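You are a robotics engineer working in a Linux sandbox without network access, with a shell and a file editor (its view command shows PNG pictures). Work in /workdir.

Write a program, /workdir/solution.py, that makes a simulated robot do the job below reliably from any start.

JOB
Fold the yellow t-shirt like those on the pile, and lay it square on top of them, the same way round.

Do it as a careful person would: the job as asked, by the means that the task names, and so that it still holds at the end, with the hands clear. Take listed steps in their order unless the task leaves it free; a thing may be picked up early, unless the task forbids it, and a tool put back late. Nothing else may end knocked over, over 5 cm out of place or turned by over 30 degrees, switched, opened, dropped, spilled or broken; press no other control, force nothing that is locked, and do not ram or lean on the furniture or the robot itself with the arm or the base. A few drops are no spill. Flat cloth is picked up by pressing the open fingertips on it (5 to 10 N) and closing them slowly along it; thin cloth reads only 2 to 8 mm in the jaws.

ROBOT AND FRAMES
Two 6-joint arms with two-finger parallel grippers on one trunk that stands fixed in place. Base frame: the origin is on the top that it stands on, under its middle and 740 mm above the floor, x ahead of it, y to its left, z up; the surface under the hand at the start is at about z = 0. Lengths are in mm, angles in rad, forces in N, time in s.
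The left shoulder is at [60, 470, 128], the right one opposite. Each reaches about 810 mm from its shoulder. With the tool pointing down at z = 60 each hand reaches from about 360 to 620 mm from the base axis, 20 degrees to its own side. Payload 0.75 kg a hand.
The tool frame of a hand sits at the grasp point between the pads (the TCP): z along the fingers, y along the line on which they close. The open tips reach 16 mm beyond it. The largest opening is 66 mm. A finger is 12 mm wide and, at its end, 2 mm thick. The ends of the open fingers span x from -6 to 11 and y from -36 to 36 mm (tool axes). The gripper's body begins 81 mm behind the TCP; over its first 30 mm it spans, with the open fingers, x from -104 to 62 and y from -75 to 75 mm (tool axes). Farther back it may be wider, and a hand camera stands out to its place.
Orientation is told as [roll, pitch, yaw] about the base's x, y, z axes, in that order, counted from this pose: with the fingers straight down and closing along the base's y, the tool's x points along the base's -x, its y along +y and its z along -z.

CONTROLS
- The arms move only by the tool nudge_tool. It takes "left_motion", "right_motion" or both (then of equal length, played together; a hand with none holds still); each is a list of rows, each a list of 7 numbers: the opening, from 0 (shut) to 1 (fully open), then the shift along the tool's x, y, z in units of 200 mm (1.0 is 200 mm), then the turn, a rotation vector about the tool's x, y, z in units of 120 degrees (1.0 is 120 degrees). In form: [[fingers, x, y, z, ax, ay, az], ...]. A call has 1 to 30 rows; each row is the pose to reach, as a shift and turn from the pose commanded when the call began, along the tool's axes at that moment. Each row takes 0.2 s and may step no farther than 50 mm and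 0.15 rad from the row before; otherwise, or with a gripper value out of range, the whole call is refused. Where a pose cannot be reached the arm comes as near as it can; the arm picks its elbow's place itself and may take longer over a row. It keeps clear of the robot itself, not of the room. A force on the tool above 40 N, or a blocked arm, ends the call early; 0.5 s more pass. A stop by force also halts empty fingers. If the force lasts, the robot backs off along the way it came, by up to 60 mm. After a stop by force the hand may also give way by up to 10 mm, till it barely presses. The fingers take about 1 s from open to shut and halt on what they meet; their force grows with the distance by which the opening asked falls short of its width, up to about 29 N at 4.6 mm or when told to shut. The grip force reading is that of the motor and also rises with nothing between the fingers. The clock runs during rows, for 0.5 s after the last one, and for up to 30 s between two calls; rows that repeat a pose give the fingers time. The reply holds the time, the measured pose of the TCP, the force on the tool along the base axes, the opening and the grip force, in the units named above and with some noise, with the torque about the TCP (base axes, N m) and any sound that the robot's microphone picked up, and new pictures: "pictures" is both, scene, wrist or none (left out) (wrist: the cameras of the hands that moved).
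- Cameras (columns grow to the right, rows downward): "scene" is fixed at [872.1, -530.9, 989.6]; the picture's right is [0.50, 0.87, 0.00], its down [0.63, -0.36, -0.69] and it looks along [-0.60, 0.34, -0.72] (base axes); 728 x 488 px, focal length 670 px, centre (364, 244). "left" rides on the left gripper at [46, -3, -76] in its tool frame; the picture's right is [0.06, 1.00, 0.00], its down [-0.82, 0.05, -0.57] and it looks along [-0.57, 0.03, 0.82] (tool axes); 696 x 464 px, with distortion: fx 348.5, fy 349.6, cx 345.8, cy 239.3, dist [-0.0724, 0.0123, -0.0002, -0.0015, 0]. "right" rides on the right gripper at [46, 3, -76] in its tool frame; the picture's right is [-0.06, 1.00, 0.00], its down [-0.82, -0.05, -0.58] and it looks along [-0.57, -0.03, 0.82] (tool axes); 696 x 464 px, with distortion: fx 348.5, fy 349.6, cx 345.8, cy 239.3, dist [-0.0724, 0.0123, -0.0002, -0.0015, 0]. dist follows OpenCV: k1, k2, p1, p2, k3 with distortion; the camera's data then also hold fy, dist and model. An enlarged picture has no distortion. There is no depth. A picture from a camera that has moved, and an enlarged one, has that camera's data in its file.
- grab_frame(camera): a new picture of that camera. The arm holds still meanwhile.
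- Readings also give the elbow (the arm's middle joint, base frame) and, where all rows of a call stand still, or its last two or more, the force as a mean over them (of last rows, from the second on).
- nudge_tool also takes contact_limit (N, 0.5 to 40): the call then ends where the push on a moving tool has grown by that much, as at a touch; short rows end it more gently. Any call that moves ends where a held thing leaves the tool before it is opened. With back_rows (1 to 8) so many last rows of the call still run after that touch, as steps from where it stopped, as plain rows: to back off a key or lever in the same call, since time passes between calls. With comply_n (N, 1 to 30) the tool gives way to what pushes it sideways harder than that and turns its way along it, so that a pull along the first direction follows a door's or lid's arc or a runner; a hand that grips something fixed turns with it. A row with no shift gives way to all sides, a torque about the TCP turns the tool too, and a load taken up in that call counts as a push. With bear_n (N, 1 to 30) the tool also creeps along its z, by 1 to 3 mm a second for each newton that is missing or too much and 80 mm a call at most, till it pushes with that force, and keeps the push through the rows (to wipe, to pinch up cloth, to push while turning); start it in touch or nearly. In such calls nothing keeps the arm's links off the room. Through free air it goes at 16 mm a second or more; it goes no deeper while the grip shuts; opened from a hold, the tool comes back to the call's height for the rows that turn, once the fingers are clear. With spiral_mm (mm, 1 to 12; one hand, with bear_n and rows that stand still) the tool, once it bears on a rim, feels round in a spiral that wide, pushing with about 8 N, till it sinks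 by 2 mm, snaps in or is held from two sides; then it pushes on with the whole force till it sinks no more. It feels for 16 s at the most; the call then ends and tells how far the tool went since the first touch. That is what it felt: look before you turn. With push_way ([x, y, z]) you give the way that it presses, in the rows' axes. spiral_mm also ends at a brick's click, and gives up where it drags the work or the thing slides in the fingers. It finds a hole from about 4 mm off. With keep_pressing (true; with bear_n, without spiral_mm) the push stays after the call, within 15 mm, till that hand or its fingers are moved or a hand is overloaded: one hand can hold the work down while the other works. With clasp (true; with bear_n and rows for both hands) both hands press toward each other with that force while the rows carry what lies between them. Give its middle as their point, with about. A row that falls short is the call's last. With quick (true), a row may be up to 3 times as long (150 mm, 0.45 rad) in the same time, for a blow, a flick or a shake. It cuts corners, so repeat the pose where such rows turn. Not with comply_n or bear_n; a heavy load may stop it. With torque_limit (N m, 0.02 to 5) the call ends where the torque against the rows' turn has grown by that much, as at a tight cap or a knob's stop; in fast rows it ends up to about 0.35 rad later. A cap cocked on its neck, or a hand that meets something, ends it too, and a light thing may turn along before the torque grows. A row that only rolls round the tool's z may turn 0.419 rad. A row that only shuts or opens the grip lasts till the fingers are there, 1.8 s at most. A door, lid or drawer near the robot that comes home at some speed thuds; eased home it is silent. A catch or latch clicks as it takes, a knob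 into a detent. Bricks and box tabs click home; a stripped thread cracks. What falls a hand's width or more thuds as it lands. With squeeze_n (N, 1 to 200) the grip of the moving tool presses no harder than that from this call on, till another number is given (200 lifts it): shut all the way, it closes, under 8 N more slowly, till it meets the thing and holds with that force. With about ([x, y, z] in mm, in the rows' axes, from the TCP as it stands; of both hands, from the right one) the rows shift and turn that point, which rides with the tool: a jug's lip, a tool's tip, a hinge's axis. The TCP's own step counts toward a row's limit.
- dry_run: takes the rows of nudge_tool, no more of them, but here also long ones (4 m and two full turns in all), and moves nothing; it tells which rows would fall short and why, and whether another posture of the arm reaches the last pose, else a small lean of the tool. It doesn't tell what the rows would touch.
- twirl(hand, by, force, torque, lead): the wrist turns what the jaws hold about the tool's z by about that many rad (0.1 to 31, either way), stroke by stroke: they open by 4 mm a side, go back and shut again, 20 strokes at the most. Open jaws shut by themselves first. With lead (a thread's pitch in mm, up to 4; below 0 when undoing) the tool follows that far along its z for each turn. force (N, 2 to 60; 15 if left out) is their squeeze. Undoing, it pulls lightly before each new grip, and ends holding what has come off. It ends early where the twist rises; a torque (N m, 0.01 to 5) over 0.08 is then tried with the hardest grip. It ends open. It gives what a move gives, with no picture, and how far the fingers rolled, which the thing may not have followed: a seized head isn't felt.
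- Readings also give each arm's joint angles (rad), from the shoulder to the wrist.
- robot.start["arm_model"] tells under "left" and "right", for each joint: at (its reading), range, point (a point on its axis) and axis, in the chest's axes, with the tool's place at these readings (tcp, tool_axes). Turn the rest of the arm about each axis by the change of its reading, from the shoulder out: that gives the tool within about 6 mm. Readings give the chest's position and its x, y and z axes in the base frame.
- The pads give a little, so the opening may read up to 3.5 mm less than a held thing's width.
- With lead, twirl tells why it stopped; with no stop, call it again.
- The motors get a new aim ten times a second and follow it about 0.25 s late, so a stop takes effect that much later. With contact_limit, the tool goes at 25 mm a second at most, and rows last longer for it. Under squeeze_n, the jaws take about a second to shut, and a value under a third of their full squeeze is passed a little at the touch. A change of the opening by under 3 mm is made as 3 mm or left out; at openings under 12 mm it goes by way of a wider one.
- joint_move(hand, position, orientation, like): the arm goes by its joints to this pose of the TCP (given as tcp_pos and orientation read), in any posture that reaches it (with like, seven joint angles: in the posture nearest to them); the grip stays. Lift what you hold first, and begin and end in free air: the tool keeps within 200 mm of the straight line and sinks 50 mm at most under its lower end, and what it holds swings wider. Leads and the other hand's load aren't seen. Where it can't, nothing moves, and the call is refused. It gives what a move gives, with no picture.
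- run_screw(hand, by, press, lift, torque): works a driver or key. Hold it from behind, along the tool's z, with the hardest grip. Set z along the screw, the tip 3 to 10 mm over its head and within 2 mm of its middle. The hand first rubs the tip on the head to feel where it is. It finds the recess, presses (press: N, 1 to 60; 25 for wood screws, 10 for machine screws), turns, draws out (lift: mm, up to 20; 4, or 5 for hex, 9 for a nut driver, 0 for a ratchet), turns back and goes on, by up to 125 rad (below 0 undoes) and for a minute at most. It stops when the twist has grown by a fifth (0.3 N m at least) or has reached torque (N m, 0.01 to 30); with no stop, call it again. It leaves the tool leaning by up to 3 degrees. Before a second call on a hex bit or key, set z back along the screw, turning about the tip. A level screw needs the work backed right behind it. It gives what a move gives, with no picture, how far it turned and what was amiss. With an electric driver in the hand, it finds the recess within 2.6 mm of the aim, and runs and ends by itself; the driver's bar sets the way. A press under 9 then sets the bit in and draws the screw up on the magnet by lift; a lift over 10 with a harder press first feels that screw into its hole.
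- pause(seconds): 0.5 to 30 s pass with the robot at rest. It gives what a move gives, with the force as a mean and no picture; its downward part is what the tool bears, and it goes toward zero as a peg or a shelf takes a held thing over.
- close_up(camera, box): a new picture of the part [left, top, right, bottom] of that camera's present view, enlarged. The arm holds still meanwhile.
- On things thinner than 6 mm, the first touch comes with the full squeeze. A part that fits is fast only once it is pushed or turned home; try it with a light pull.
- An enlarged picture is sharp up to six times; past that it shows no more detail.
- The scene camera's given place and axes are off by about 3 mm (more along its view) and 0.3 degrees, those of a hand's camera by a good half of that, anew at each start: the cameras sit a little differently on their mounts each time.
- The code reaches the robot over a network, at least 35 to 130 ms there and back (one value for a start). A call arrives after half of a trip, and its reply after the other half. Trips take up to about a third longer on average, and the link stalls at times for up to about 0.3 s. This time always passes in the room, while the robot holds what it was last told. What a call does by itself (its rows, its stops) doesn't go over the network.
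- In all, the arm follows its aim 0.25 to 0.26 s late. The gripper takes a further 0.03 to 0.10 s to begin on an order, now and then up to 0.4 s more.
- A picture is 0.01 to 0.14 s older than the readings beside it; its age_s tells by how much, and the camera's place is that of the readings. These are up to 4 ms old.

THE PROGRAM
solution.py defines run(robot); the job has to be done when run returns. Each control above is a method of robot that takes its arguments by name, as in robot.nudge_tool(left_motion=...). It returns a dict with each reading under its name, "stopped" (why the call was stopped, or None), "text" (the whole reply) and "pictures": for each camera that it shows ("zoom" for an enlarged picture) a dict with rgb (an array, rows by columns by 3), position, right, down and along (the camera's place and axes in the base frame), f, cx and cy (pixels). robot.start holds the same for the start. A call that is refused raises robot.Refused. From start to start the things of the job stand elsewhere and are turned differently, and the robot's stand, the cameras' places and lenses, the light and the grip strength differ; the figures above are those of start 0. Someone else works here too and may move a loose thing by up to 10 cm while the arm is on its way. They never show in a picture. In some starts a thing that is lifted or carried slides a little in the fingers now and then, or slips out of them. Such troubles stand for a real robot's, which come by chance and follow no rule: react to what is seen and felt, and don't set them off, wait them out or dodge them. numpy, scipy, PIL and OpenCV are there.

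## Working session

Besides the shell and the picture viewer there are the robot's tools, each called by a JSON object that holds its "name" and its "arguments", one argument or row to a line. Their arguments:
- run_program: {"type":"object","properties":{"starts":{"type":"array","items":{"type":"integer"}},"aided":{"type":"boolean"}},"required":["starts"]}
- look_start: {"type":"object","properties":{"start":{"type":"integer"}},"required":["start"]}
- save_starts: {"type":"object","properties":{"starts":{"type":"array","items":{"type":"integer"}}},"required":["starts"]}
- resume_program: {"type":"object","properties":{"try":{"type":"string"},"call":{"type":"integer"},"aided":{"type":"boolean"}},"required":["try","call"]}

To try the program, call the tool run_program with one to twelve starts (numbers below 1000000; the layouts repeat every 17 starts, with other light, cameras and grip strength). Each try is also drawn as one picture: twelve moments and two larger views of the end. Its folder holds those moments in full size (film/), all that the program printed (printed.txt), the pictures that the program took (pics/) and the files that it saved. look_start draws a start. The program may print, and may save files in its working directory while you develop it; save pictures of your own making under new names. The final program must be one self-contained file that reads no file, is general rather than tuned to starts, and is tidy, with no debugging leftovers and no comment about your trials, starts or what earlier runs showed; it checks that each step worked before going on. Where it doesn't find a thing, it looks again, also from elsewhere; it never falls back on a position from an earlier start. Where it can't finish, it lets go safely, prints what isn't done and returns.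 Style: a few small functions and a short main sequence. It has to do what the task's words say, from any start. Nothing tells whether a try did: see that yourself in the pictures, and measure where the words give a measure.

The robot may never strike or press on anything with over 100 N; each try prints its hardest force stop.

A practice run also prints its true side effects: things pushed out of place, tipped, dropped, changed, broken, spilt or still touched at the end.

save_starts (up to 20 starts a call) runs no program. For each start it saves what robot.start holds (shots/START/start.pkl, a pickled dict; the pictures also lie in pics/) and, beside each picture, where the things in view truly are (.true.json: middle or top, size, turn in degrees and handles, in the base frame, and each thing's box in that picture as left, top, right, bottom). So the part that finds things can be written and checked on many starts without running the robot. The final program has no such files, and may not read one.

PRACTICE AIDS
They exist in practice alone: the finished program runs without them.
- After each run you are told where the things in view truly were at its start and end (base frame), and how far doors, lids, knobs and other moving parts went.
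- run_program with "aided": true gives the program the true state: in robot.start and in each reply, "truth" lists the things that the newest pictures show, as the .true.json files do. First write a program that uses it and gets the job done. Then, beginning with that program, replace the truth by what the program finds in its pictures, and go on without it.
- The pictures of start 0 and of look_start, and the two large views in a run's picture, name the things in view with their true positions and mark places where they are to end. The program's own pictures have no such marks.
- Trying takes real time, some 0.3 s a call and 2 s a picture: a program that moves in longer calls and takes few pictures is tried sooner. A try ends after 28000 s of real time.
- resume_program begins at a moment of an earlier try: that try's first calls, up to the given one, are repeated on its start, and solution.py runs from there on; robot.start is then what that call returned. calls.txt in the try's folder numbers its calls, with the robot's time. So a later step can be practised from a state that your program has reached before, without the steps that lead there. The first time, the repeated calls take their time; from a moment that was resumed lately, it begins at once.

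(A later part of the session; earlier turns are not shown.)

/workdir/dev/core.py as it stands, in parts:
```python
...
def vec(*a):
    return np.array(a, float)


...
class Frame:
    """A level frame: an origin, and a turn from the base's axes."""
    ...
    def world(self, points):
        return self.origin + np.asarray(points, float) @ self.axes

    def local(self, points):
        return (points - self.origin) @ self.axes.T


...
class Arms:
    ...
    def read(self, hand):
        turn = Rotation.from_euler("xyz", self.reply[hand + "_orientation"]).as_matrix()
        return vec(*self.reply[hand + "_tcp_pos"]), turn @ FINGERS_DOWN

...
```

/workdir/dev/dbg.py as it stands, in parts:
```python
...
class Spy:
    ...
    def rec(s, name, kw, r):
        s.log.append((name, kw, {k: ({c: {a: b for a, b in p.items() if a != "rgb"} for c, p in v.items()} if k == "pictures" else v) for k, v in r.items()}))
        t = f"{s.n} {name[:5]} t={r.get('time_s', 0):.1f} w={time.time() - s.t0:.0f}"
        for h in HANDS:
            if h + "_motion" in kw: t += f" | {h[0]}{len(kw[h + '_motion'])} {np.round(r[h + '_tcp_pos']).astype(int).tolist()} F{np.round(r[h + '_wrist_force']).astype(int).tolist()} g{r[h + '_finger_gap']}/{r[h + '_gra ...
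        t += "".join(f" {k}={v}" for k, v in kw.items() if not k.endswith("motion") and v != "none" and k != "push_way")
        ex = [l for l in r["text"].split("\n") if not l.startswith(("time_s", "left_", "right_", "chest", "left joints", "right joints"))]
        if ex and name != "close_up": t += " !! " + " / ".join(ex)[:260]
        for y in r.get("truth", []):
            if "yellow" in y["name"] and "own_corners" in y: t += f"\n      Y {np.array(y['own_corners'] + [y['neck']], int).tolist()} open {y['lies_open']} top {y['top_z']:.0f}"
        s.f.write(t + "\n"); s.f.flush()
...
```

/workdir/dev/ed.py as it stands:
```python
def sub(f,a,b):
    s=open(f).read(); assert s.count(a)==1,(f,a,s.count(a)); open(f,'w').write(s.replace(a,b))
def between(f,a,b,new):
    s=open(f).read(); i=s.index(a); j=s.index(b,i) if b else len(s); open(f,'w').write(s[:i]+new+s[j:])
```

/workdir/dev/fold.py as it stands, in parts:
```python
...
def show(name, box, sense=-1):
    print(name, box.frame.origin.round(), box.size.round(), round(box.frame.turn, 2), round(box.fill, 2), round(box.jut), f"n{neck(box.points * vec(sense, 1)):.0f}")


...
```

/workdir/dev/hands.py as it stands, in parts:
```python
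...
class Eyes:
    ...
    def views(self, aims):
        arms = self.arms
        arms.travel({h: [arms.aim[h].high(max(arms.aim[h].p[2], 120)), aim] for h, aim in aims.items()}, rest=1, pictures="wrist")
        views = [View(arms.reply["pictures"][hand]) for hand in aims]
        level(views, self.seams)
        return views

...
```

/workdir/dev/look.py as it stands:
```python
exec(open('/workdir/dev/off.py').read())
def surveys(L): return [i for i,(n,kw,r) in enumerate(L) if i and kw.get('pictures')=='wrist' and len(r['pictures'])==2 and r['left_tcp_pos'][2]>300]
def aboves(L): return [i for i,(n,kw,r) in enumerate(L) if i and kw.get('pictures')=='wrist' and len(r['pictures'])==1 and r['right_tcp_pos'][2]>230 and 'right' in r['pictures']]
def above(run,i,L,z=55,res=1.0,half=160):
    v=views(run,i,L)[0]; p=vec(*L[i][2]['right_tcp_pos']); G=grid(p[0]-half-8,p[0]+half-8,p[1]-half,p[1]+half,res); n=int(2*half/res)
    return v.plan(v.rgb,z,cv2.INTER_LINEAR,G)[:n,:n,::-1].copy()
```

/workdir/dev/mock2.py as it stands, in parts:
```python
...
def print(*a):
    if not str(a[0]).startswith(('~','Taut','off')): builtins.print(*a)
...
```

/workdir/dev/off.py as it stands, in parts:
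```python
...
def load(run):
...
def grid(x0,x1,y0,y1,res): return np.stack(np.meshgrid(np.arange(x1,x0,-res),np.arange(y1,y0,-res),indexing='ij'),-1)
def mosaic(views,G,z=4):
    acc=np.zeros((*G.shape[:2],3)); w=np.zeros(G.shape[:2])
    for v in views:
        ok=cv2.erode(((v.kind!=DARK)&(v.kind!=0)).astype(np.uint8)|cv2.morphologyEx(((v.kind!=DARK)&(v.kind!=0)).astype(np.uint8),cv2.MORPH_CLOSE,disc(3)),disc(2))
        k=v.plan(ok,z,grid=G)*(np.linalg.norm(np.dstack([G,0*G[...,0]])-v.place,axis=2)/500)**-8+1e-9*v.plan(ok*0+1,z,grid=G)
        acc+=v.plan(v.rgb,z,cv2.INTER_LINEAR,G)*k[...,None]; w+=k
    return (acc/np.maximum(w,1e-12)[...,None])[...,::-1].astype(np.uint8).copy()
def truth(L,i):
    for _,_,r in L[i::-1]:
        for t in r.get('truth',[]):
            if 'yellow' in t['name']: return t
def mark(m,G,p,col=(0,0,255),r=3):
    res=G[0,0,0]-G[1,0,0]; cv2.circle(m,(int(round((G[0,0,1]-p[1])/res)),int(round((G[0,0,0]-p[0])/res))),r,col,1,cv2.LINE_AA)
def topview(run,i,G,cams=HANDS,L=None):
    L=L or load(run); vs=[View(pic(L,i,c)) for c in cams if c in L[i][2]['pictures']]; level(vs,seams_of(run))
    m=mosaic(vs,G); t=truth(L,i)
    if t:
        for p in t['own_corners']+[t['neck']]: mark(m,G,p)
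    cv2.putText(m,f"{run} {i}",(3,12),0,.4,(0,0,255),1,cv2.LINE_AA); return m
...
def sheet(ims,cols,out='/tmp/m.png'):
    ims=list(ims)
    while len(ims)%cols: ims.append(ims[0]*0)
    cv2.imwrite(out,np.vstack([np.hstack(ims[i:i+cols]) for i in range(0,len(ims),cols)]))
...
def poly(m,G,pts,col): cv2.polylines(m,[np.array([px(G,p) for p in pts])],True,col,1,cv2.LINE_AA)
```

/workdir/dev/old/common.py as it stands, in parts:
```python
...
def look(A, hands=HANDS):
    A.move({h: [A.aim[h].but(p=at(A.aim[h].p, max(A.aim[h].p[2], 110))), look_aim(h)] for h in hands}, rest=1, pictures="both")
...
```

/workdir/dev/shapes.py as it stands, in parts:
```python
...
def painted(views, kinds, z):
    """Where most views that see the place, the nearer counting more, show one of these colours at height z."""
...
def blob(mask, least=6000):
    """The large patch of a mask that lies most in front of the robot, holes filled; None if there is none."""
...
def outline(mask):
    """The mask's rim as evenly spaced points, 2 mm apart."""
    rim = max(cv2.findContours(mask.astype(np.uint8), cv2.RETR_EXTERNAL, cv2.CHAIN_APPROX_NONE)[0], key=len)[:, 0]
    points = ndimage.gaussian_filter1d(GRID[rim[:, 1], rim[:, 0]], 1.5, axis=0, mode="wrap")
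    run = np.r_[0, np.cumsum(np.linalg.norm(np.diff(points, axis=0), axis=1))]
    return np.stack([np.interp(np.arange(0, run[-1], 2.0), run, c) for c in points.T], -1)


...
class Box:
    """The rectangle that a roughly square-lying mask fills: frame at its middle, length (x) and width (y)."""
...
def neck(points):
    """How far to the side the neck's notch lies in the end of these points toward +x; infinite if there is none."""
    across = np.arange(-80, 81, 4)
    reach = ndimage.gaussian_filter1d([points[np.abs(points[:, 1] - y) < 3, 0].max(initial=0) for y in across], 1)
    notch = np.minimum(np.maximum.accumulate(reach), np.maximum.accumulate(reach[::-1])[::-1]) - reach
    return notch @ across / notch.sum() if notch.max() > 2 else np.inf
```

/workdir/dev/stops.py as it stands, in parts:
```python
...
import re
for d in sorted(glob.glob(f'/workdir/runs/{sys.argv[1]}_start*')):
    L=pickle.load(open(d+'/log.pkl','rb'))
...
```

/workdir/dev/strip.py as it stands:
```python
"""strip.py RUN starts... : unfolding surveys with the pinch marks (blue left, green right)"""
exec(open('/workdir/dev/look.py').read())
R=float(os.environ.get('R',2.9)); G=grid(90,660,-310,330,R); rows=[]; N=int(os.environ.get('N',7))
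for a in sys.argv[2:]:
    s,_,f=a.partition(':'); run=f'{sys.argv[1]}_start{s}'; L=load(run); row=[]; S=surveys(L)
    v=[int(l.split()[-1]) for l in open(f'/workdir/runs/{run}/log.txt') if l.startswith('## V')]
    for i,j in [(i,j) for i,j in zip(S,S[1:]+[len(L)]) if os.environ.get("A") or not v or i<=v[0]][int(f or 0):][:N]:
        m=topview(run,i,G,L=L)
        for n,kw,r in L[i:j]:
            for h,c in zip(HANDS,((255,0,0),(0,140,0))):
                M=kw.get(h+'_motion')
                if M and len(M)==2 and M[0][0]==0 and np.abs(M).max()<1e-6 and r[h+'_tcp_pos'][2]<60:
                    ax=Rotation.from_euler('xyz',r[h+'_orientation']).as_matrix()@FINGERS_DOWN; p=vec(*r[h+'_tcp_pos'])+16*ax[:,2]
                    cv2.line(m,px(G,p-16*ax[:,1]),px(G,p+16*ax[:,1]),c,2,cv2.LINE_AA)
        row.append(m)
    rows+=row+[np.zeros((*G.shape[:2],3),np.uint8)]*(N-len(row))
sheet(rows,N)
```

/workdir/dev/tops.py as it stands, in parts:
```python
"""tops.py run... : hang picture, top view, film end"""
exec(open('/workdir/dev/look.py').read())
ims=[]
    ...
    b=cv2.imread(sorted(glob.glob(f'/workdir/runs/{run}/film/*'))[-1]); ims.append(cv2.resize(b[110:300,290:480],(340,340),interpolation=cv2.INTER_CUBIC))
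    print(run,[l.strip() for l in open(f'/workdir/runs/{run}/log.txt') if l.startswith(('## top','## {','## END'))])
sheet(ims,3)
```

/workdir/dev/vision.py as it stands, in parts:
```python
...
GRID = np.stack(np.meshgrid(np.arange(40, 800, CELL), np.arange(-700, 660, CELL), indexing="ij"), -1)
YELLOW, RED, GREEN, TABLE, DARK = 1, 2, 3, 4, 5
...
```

View /tmp/m.png

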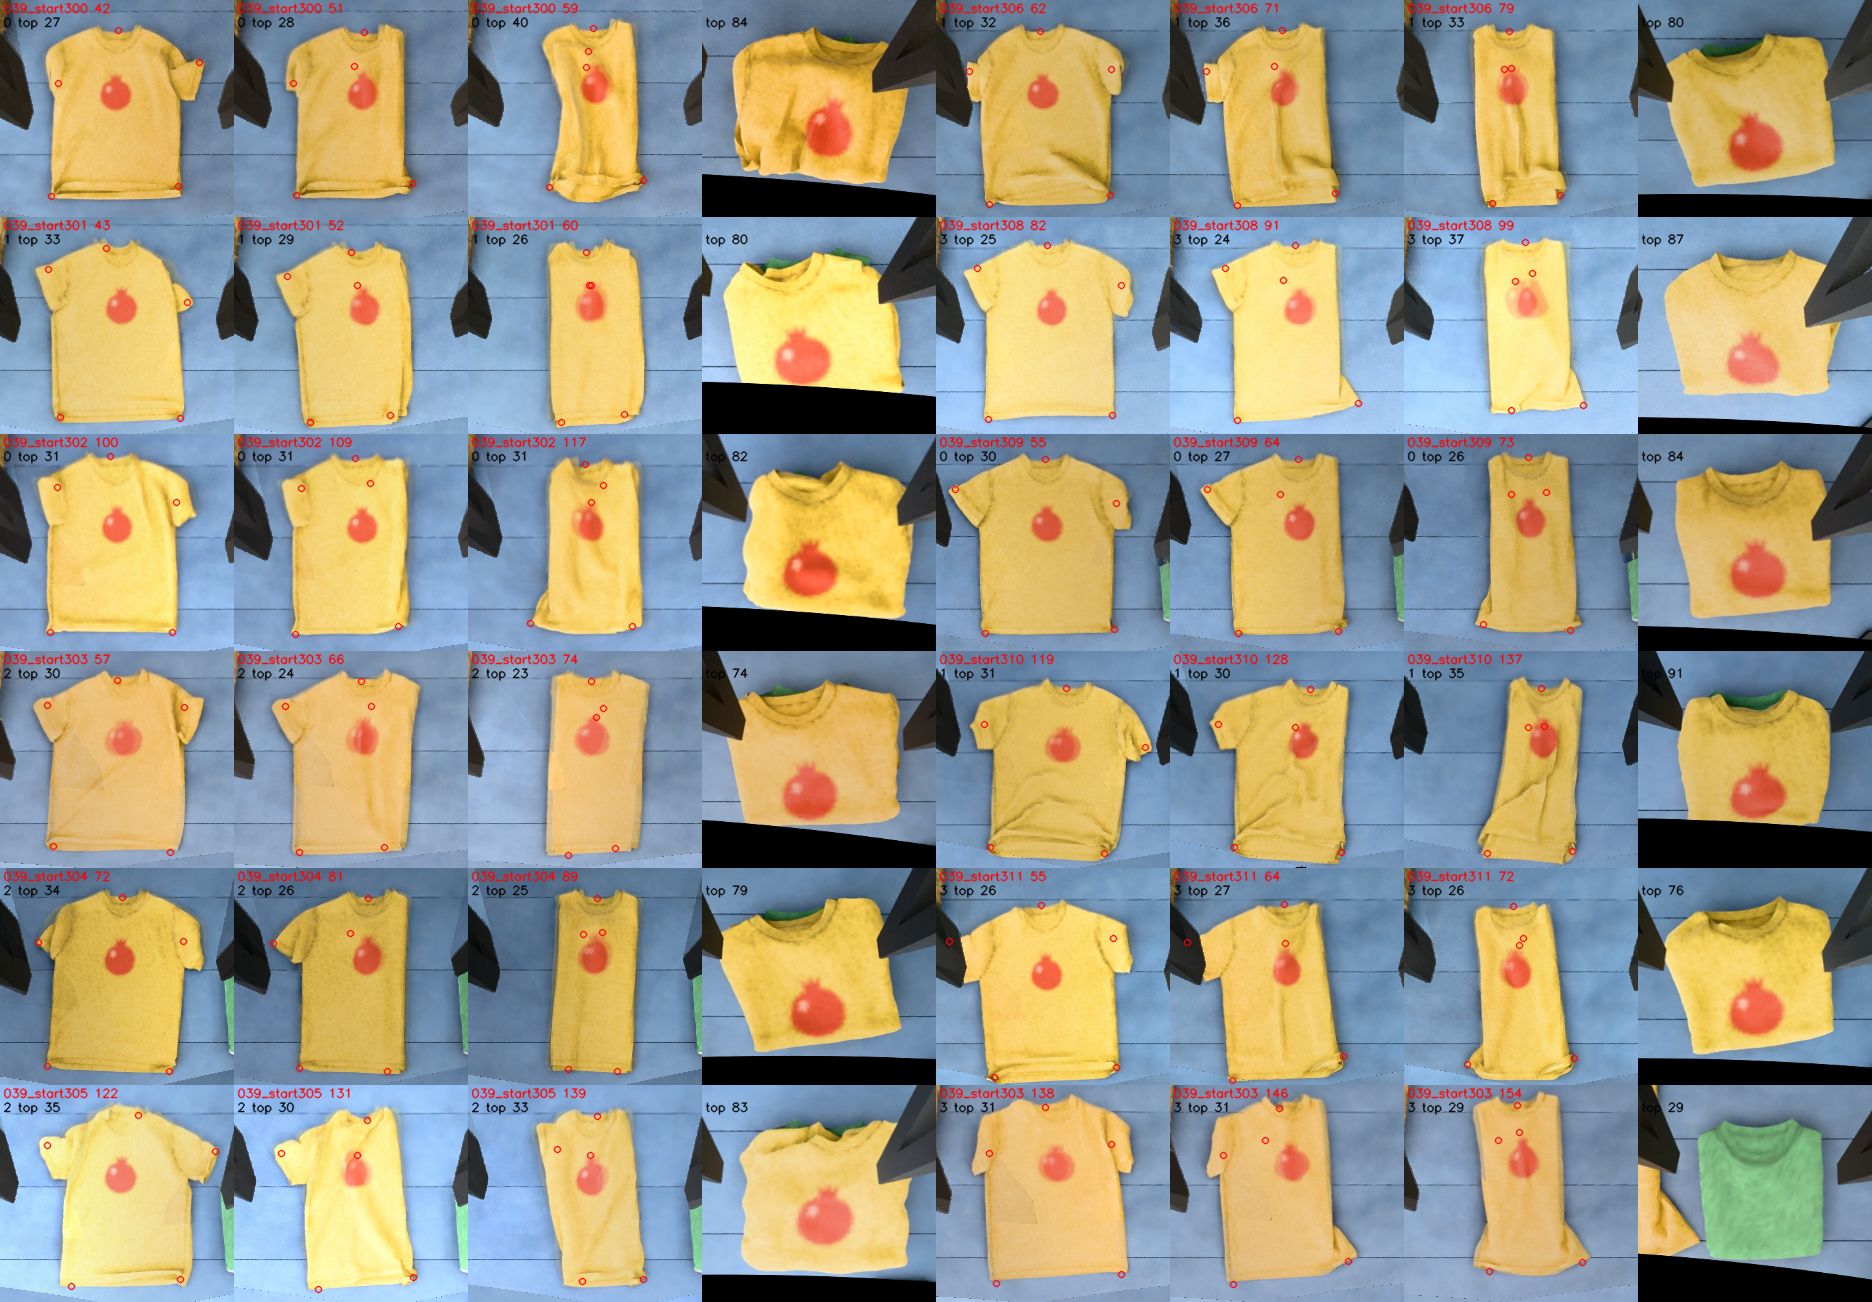

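```bash
cd /workdir/dev; cat > toptruth.py <<'EOF'
"""toptruth.py RUN: the true state at each 'top' look, in the pile's frame"""
exec(open('/workdir/dev/look.py').read())
import re
for d in sorted(glob.glob(f'/workdir/runs/{sys.argv[1]}_start*')):
    L=load(d); n=0
    for l in open(d+'/log.txt'):
        if re.match(r'\d+ ',l): n=int(l.split()[0])
        if l.startswith('## top'):
            y=truth(L,n); g=[t for r in L[:n+1] for t in r[2].get('truth',[]) if 'green' in t['name']][-1]
            F=Frame(g['centre'][:2],np.radians(g['yaw']+90)); f=lambda p:F.local(np.array(p)[...,:2]).round().astype(int).tolist()
            print(d[-3:],n,'corn',f(y['corners']),'neck',f(y['neck']),int(y['neck'][2]),'top',int(y['top_z']),'hem',f(y['own_corners'][:2]),re.sub(r'top \[.*?\]','',l[3:].strip()))
EOF
python3 toptruth.py 039; python3 toptruth.py 03[678]; for s in 300 302 308 309 311 303 301 304; do echo $s $(grep -A14 "^## V" /workdir/runs/039_start$s/log.txt | grep -m1 -o "g[0-9]\.[0-9]/.*" | grep -o "g[0-9]\.[0-9]") $(grep "~line" /workdir/runs/039_start$s/log.txt | cut -c9-); done
```

```text
300 78 corn [[83, 113], [-93, 108], [-117, -88], [70, -131]] neck [91, -47] 43 top 84 hem [[58, 101], [23, -107]]  [206. 224.] -0.09 0.92 13 n-42
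301 79 corn [[60, -84], [65, 137], [-136, 116], [-122, -94]] neck [84, 39] 43 top 80 hem [[26, 99], [24, -84]]  [189. 227.] 0.02 0.92 11 n53
302 136 corn [[78, -122], [68, 130], [-102, 107], [-101, -112]] neck [89, 29] 43 top 82 hem [[78, 103], [51, -104]]  [207. 225.] 0.12 0.96 13 n24
303 93 corn [[82, -107], [100, 94], [-109, 97], [-103, -108]] neck [87, 31] 46 top 74 hem [[91, 100], [67, -101]]  [199. 221.] 0.03 0.98 12 n53
304 108 corn [[83, -92], [91, 110], [-101, 95], [-100, -102]] neck [82, 13] 44 top 79 hem [[91, 110], [71, -79]]  [196. 210.] 0.23 0.97 8 n1
305 158 corn [[93, -99], [61, 128], [-124, 93], [-106, -112]] neck [80, -30] 43 top 84 hem [[15, 58], [34, -94]]  [206. 219.] 0.17 0.96 7 n-30
306 98 corn [[79, -105], [73, 108], [-102, 96], [-103, -94]] neck [81, 12] 44 top 80 hem [[76, 88], [58, -99]]  [199. 210.] 0.17 0.98 11 n15
308 118 corn [[77, -114], [74, 105], [-103, 101], [-100, -96]] neck [96, -2] 43 top 87 hem [[73, 93], [62, -97]]  [203. 216.] 0.09 0.93 15 n-22
309 92 corn [[90, -110], [104, 84], [-96, 94], [-104, -99]] neck [101, -12] 43 top 84 hem [[50, 68], [61, -94]]  [208. 197.] 0.1 0.98 9 n1
310 156 corn [[68, -105], [82, 81], [-105, 83], [-98, -84]] neck [74, 0] 46 top 91 hem [[24, 108], [36, -22]]  [190. 198.] 0.14 0.96 8 n-2
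311 91 corn [[76, -117], [77, 112], [-105, 96], [-96, -98]] neck [99, -2] 43 top 76 hem [[73, 66], [48, -105]]  [204. 211.] 0.17 0.98 11 n-3
rt9 49 corn [[74, -114], [94, 119], [-107, 92], [-111, -95]] neck [104, 9] 43 top 81 hem [[59, 95], [35, -90]]  [225. 217.] 0.16 0.95 11 n-9
rt9 15 corn [[71, -106], [93, 106], [-128, 85], [-123, -90]] neck [99, 15] 43 top 81 hem [[26, 42], [0, -71]]  [223. 192.] 0.14 0.97 13 n3
rt9 15 corn [[74, -105], [88, 110], [-126, 91], [-117, -94]] neck [99, 12] 43 top 76 hem [[32, 49], [41, -65]]  [223. 195.] 0.14 0.97 12 n-6
300 g3.6 g3.1 153 -7.2 153 3.7
302 g3.0 g3.2 155 31.8 155 16.5
308 g5.4 g3.5 149 19.0 149 14.1
309 g3.1 g3.5 155 5.6 155 12.2 156 -2.2
311 g1.8 g3.4 156 10.7 156 -2.9
303 g5.3 g2.8 159 30.9 159 18.8 163 29.0 163 14.2
301 g3.5 g3.8 155 14.3 155 9.9 156 -18.4
304 g3.8 g3.2 153 3.8 153 4.6
```

```bash
cd /workdir/dev; rm -f /tmp/m.png; python3 - <<'EOF'
exec(open('/workdir/dev/look.py').read())
ims=[]
for s,idx in ((301,(43,52)),(300,(42,51,59)),(308,(91,)),(303,(66,)),(305,(131,))):
    run=f'039_start{s}'; L=load(run); G=grid(150,640,-230,200,1.1)
    for i in idx: ims.append(topview(run,i,G,cams=('right',) if s!=300 or i<59 else ('left',),L=L))
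sheet(ims,4)
EOF
```

```text
(no output)
```

View /tmp/m.png

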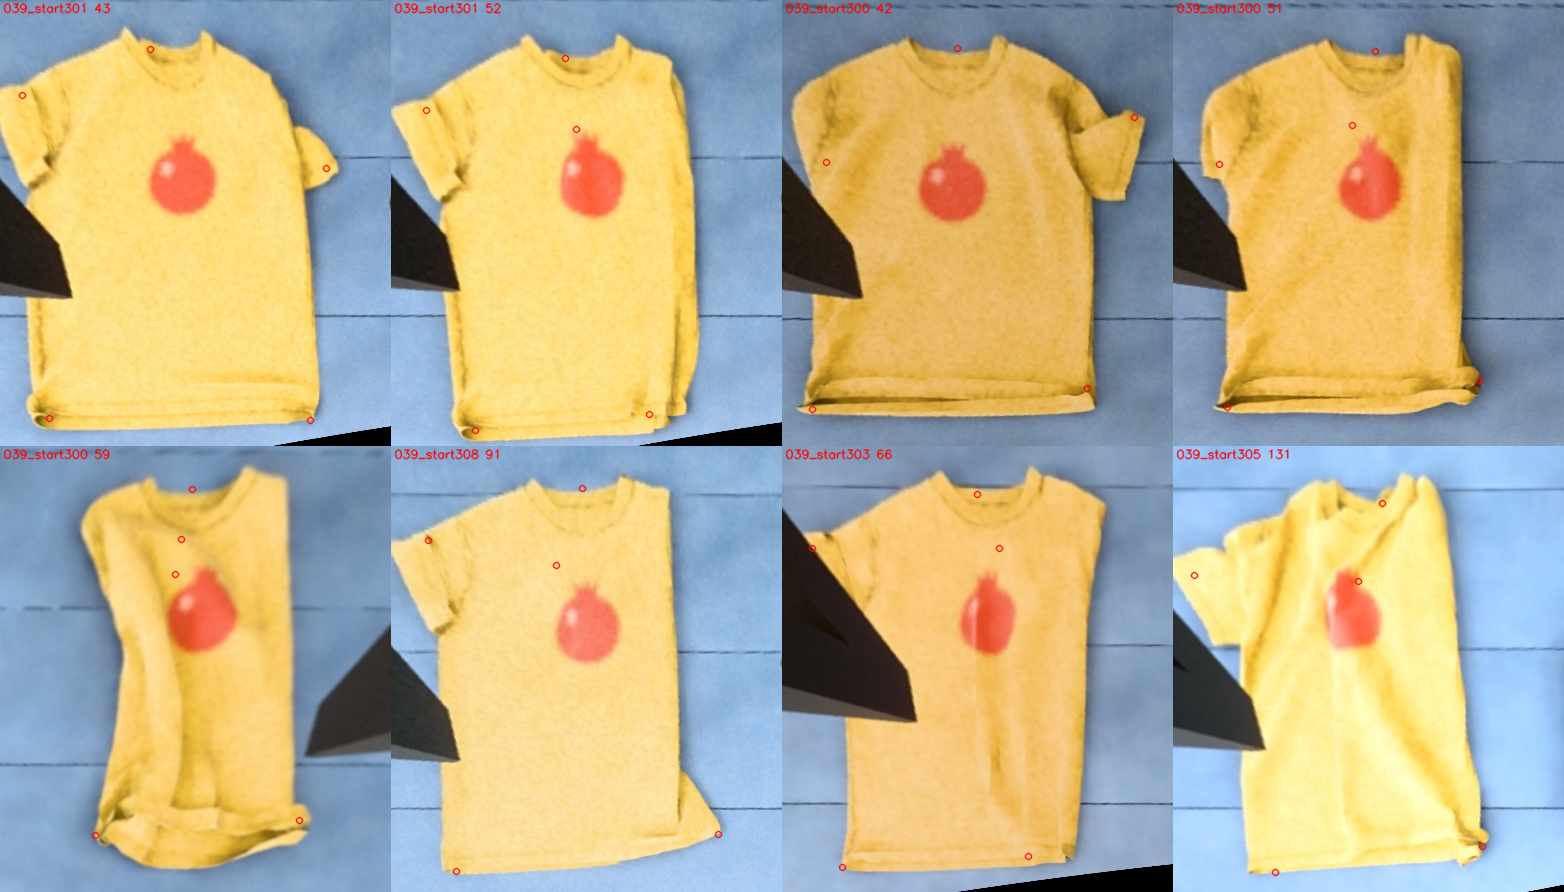

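```bash
cd /workdir/dev; sed -i 's/G=grid(90,660,-310,330,R)/G=grid(130,700,-310,330,R)/' strip.py; rm -f /tmp/m.png; N=8 R=3.0 python3 strip.py 039 307:1 307:8 310:1 305:1 302:1 306:1 308:1
```

```text
(no output)
```

View /tmp/m.png

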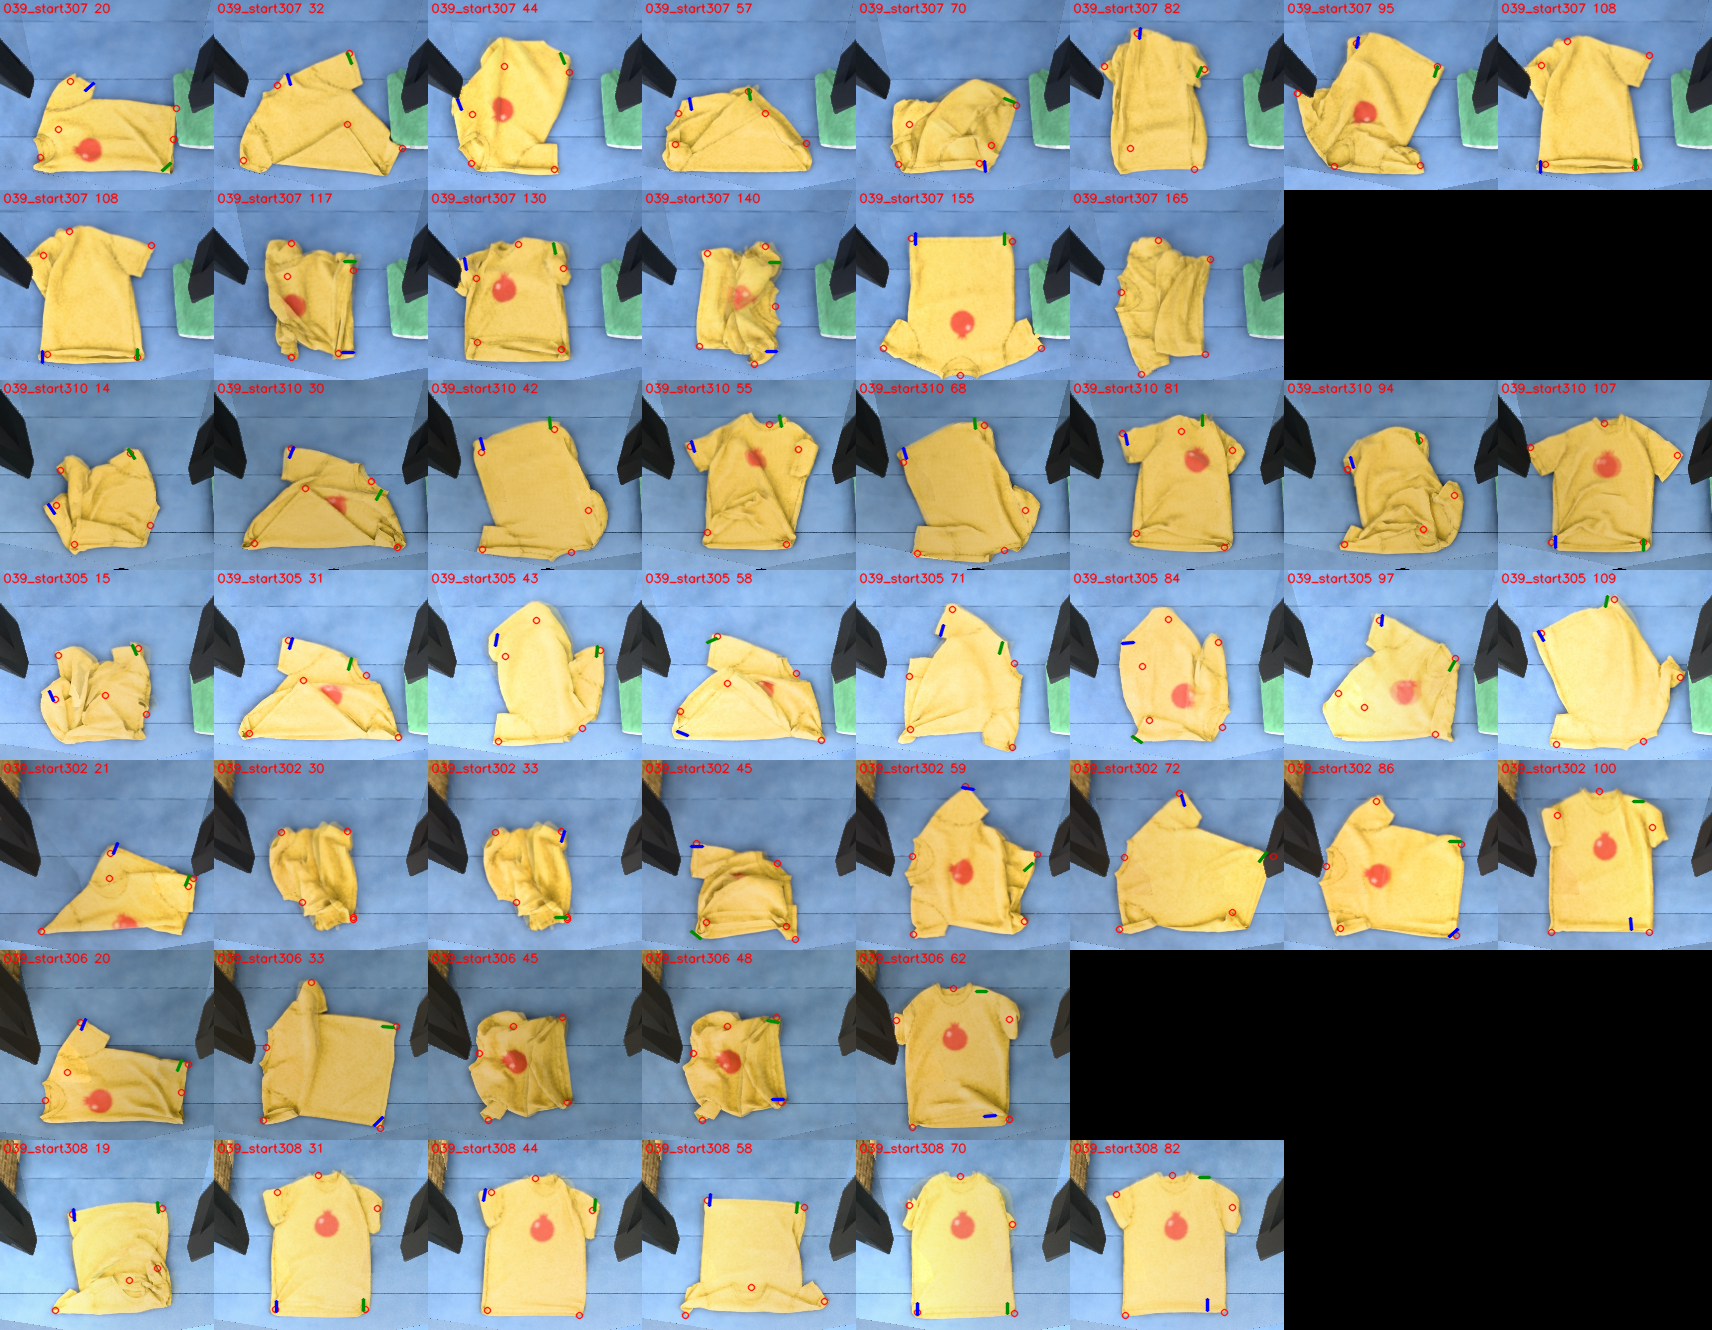

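```bash
cd /workdir/dev; cat > /tmp/e.py <<'EOF'
from ed import *
between('shapes.py',"def neck",None,'''def neck(points):
    """How far to the side the collar lies in the end of these points toward +x, by its two tips; infinite if none show."""
    across = np.arange(-120, 121, 2)
    reach = ndimage.gaussian_filter1d([points[np.abs(points[:, 1] - y) < 1.5, 0].max(initial=0.0) for y in across], 1.2)
    depth, middle = max(((reach[i] + reach[j]) / 2 - np.median(reach[i + 5:j - 4]), (across[i] + across[j]) / 2)
                        for i in range(len(across)) for j in range(i + 40, min(i + 62, len(across))) if abs(reach[i] - reach[j]) < 40)
    return middle if depth > 5 else np.inf
''')
EOF
PYTHONPATH=. python3 /tmp/e.py; rm -f /tmp/m.png; python3 - <<'EOF'
exec(open('/workdir/dev/look.py').read())
ims=[]
for s in (300,301,302,303,304,305,306,308,309,310,311):
    run=f'039_start{s}'; L=load(run); n=int([l.split() for l in open(f'/workdir/runs/{run}/log.txt') if l.startswith('## V')][0][-1]); S=[i for i in surveys(L) if i>=n][:4]
    a=[i for i in aboves(L) if S[2]<i<(S+[999])[3]]
    for i,z in ((S[0],4),(S[1],6),(S[2],8),(a[-1],53)):
        vs=views(run,i,L); m=blob(painted(vs,(YELLOW,RED),z)); t=truth(L,i); B=Box(m); F=B.frame if i in (S[2],a[-1]) else Frame((t['neck'][0]-200,t['neck'][1]+7),0)
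        pts=F.local(GRID[m]); k=neck(pts); c=vec(*t['neck'][:2]); G=grid(c[0]-70,c[0]+40,c[1]-115,c[1]+115,1.1); im=mosaic(vs,G,z)[:100,:208].copy(); mark(im,G,c)
        poly(im,G,outline(m),(255,0,0))
        if np.isfinite(k): poly(im,G,[F.world((50,k)),F.world((400,k))],(0,0,255))
        cv2.putText(im,f"{s} {i}",(3,96),0,.4,(0,0,0),1,cv2.LINE_AA); ims.append(im)
sheet(ims,8)
EOF
```

```text
(no output)
```

View /tmp/m.png

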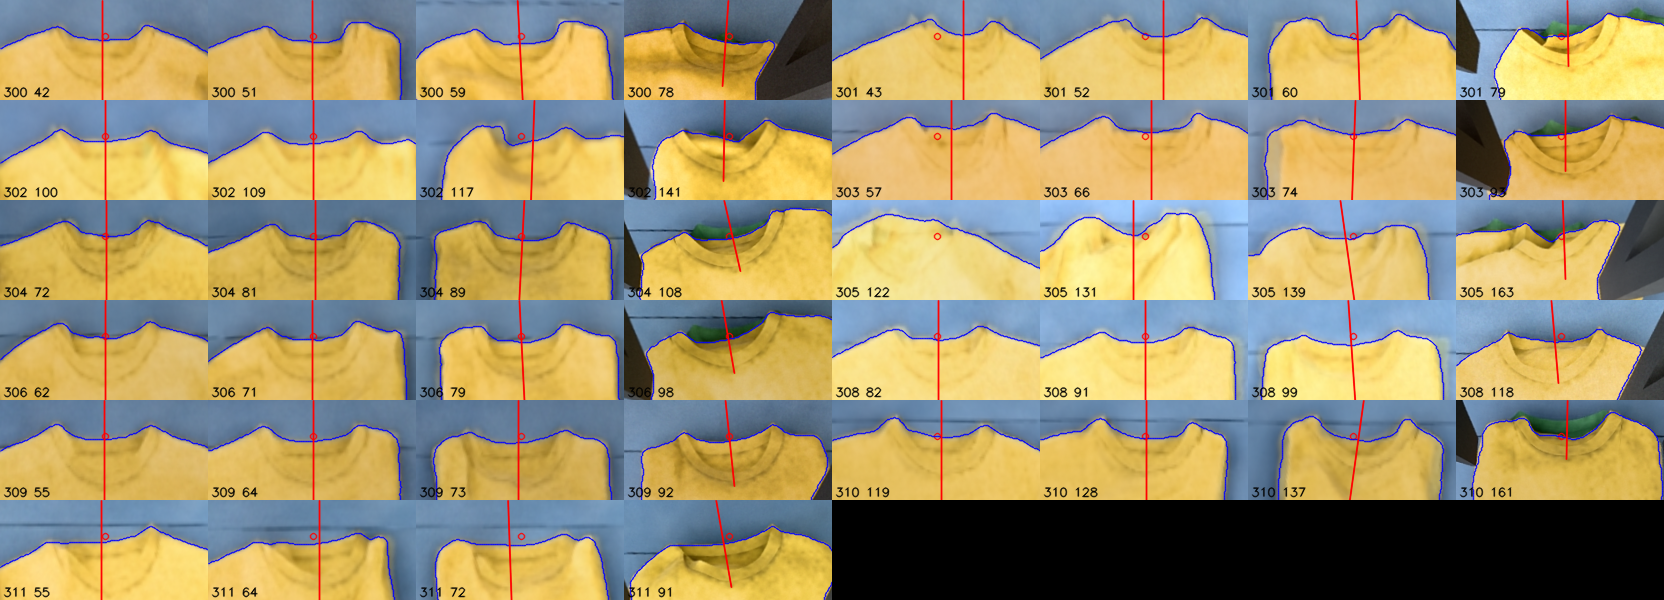

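```bash
cd /workdir; ls dev; wc -l dev/*.py
```

```text
b.sh
cmd.py
core.py
dbg.py
ed.py
edges.py
f1.py
f2.py
f3.py
f4.py
f5.py
f6.py
f7.py
fold.py
hands.py
hem.py
hemtest.py
lg.sh
lock
look.py
masks.pkl
masks023.pkl
masks_023.pkl
masks_024.pkl
masks_031.pkl
mk.py
mock.py
mock2.py
mockrun.py
mont.py
off.py
old
pin.py
rows.py
sc.py
shapes.py
st.py
stops.py
strip.py
sum.py
sum.sh
sv.py
tops.py
toptruth.py
tv.py
unfold.py
variant.py
vision.py
   15 dev/cmd.py
  256 dev/core.py
   30 dev/dbg.py
    4 dev/ed.py
   15 dev/edges.py
    8 dev/f1.py
   10 dev/f2.py
    8 dev/f3.py
   10 dev/f4.py
   19 dev/f5.py
   11 dev/f6.py
   11 dev/f7.py
  153 dev/fold.py
  170 dev/hands.py
   27 dev/hem.py
   18 dev/hemtest.py
    6 dev/look.py
   12 dev/mk.py
   40 dev/mock.py
   46 dev/mock2.py
    6 dev/mockrun.py
   17 dev/mont.py
   46 dev/off.py
   19 dev/pin.py
    7 dev/rows.py
    9 dev/sc.py
  154 dev/shapes.py
   15 dev/st.py
   14 dev/stops.py
   17 dev/strip.py
   16 dev/sum.py
    9 dev/sv.py
   10 dev/tops.py
   11 dev/toptruth.py
    4 dev/tv.py
  121 dev/unfold.py
    8 dev/variant.py
  129 dev/vision.py
 1481 total
```

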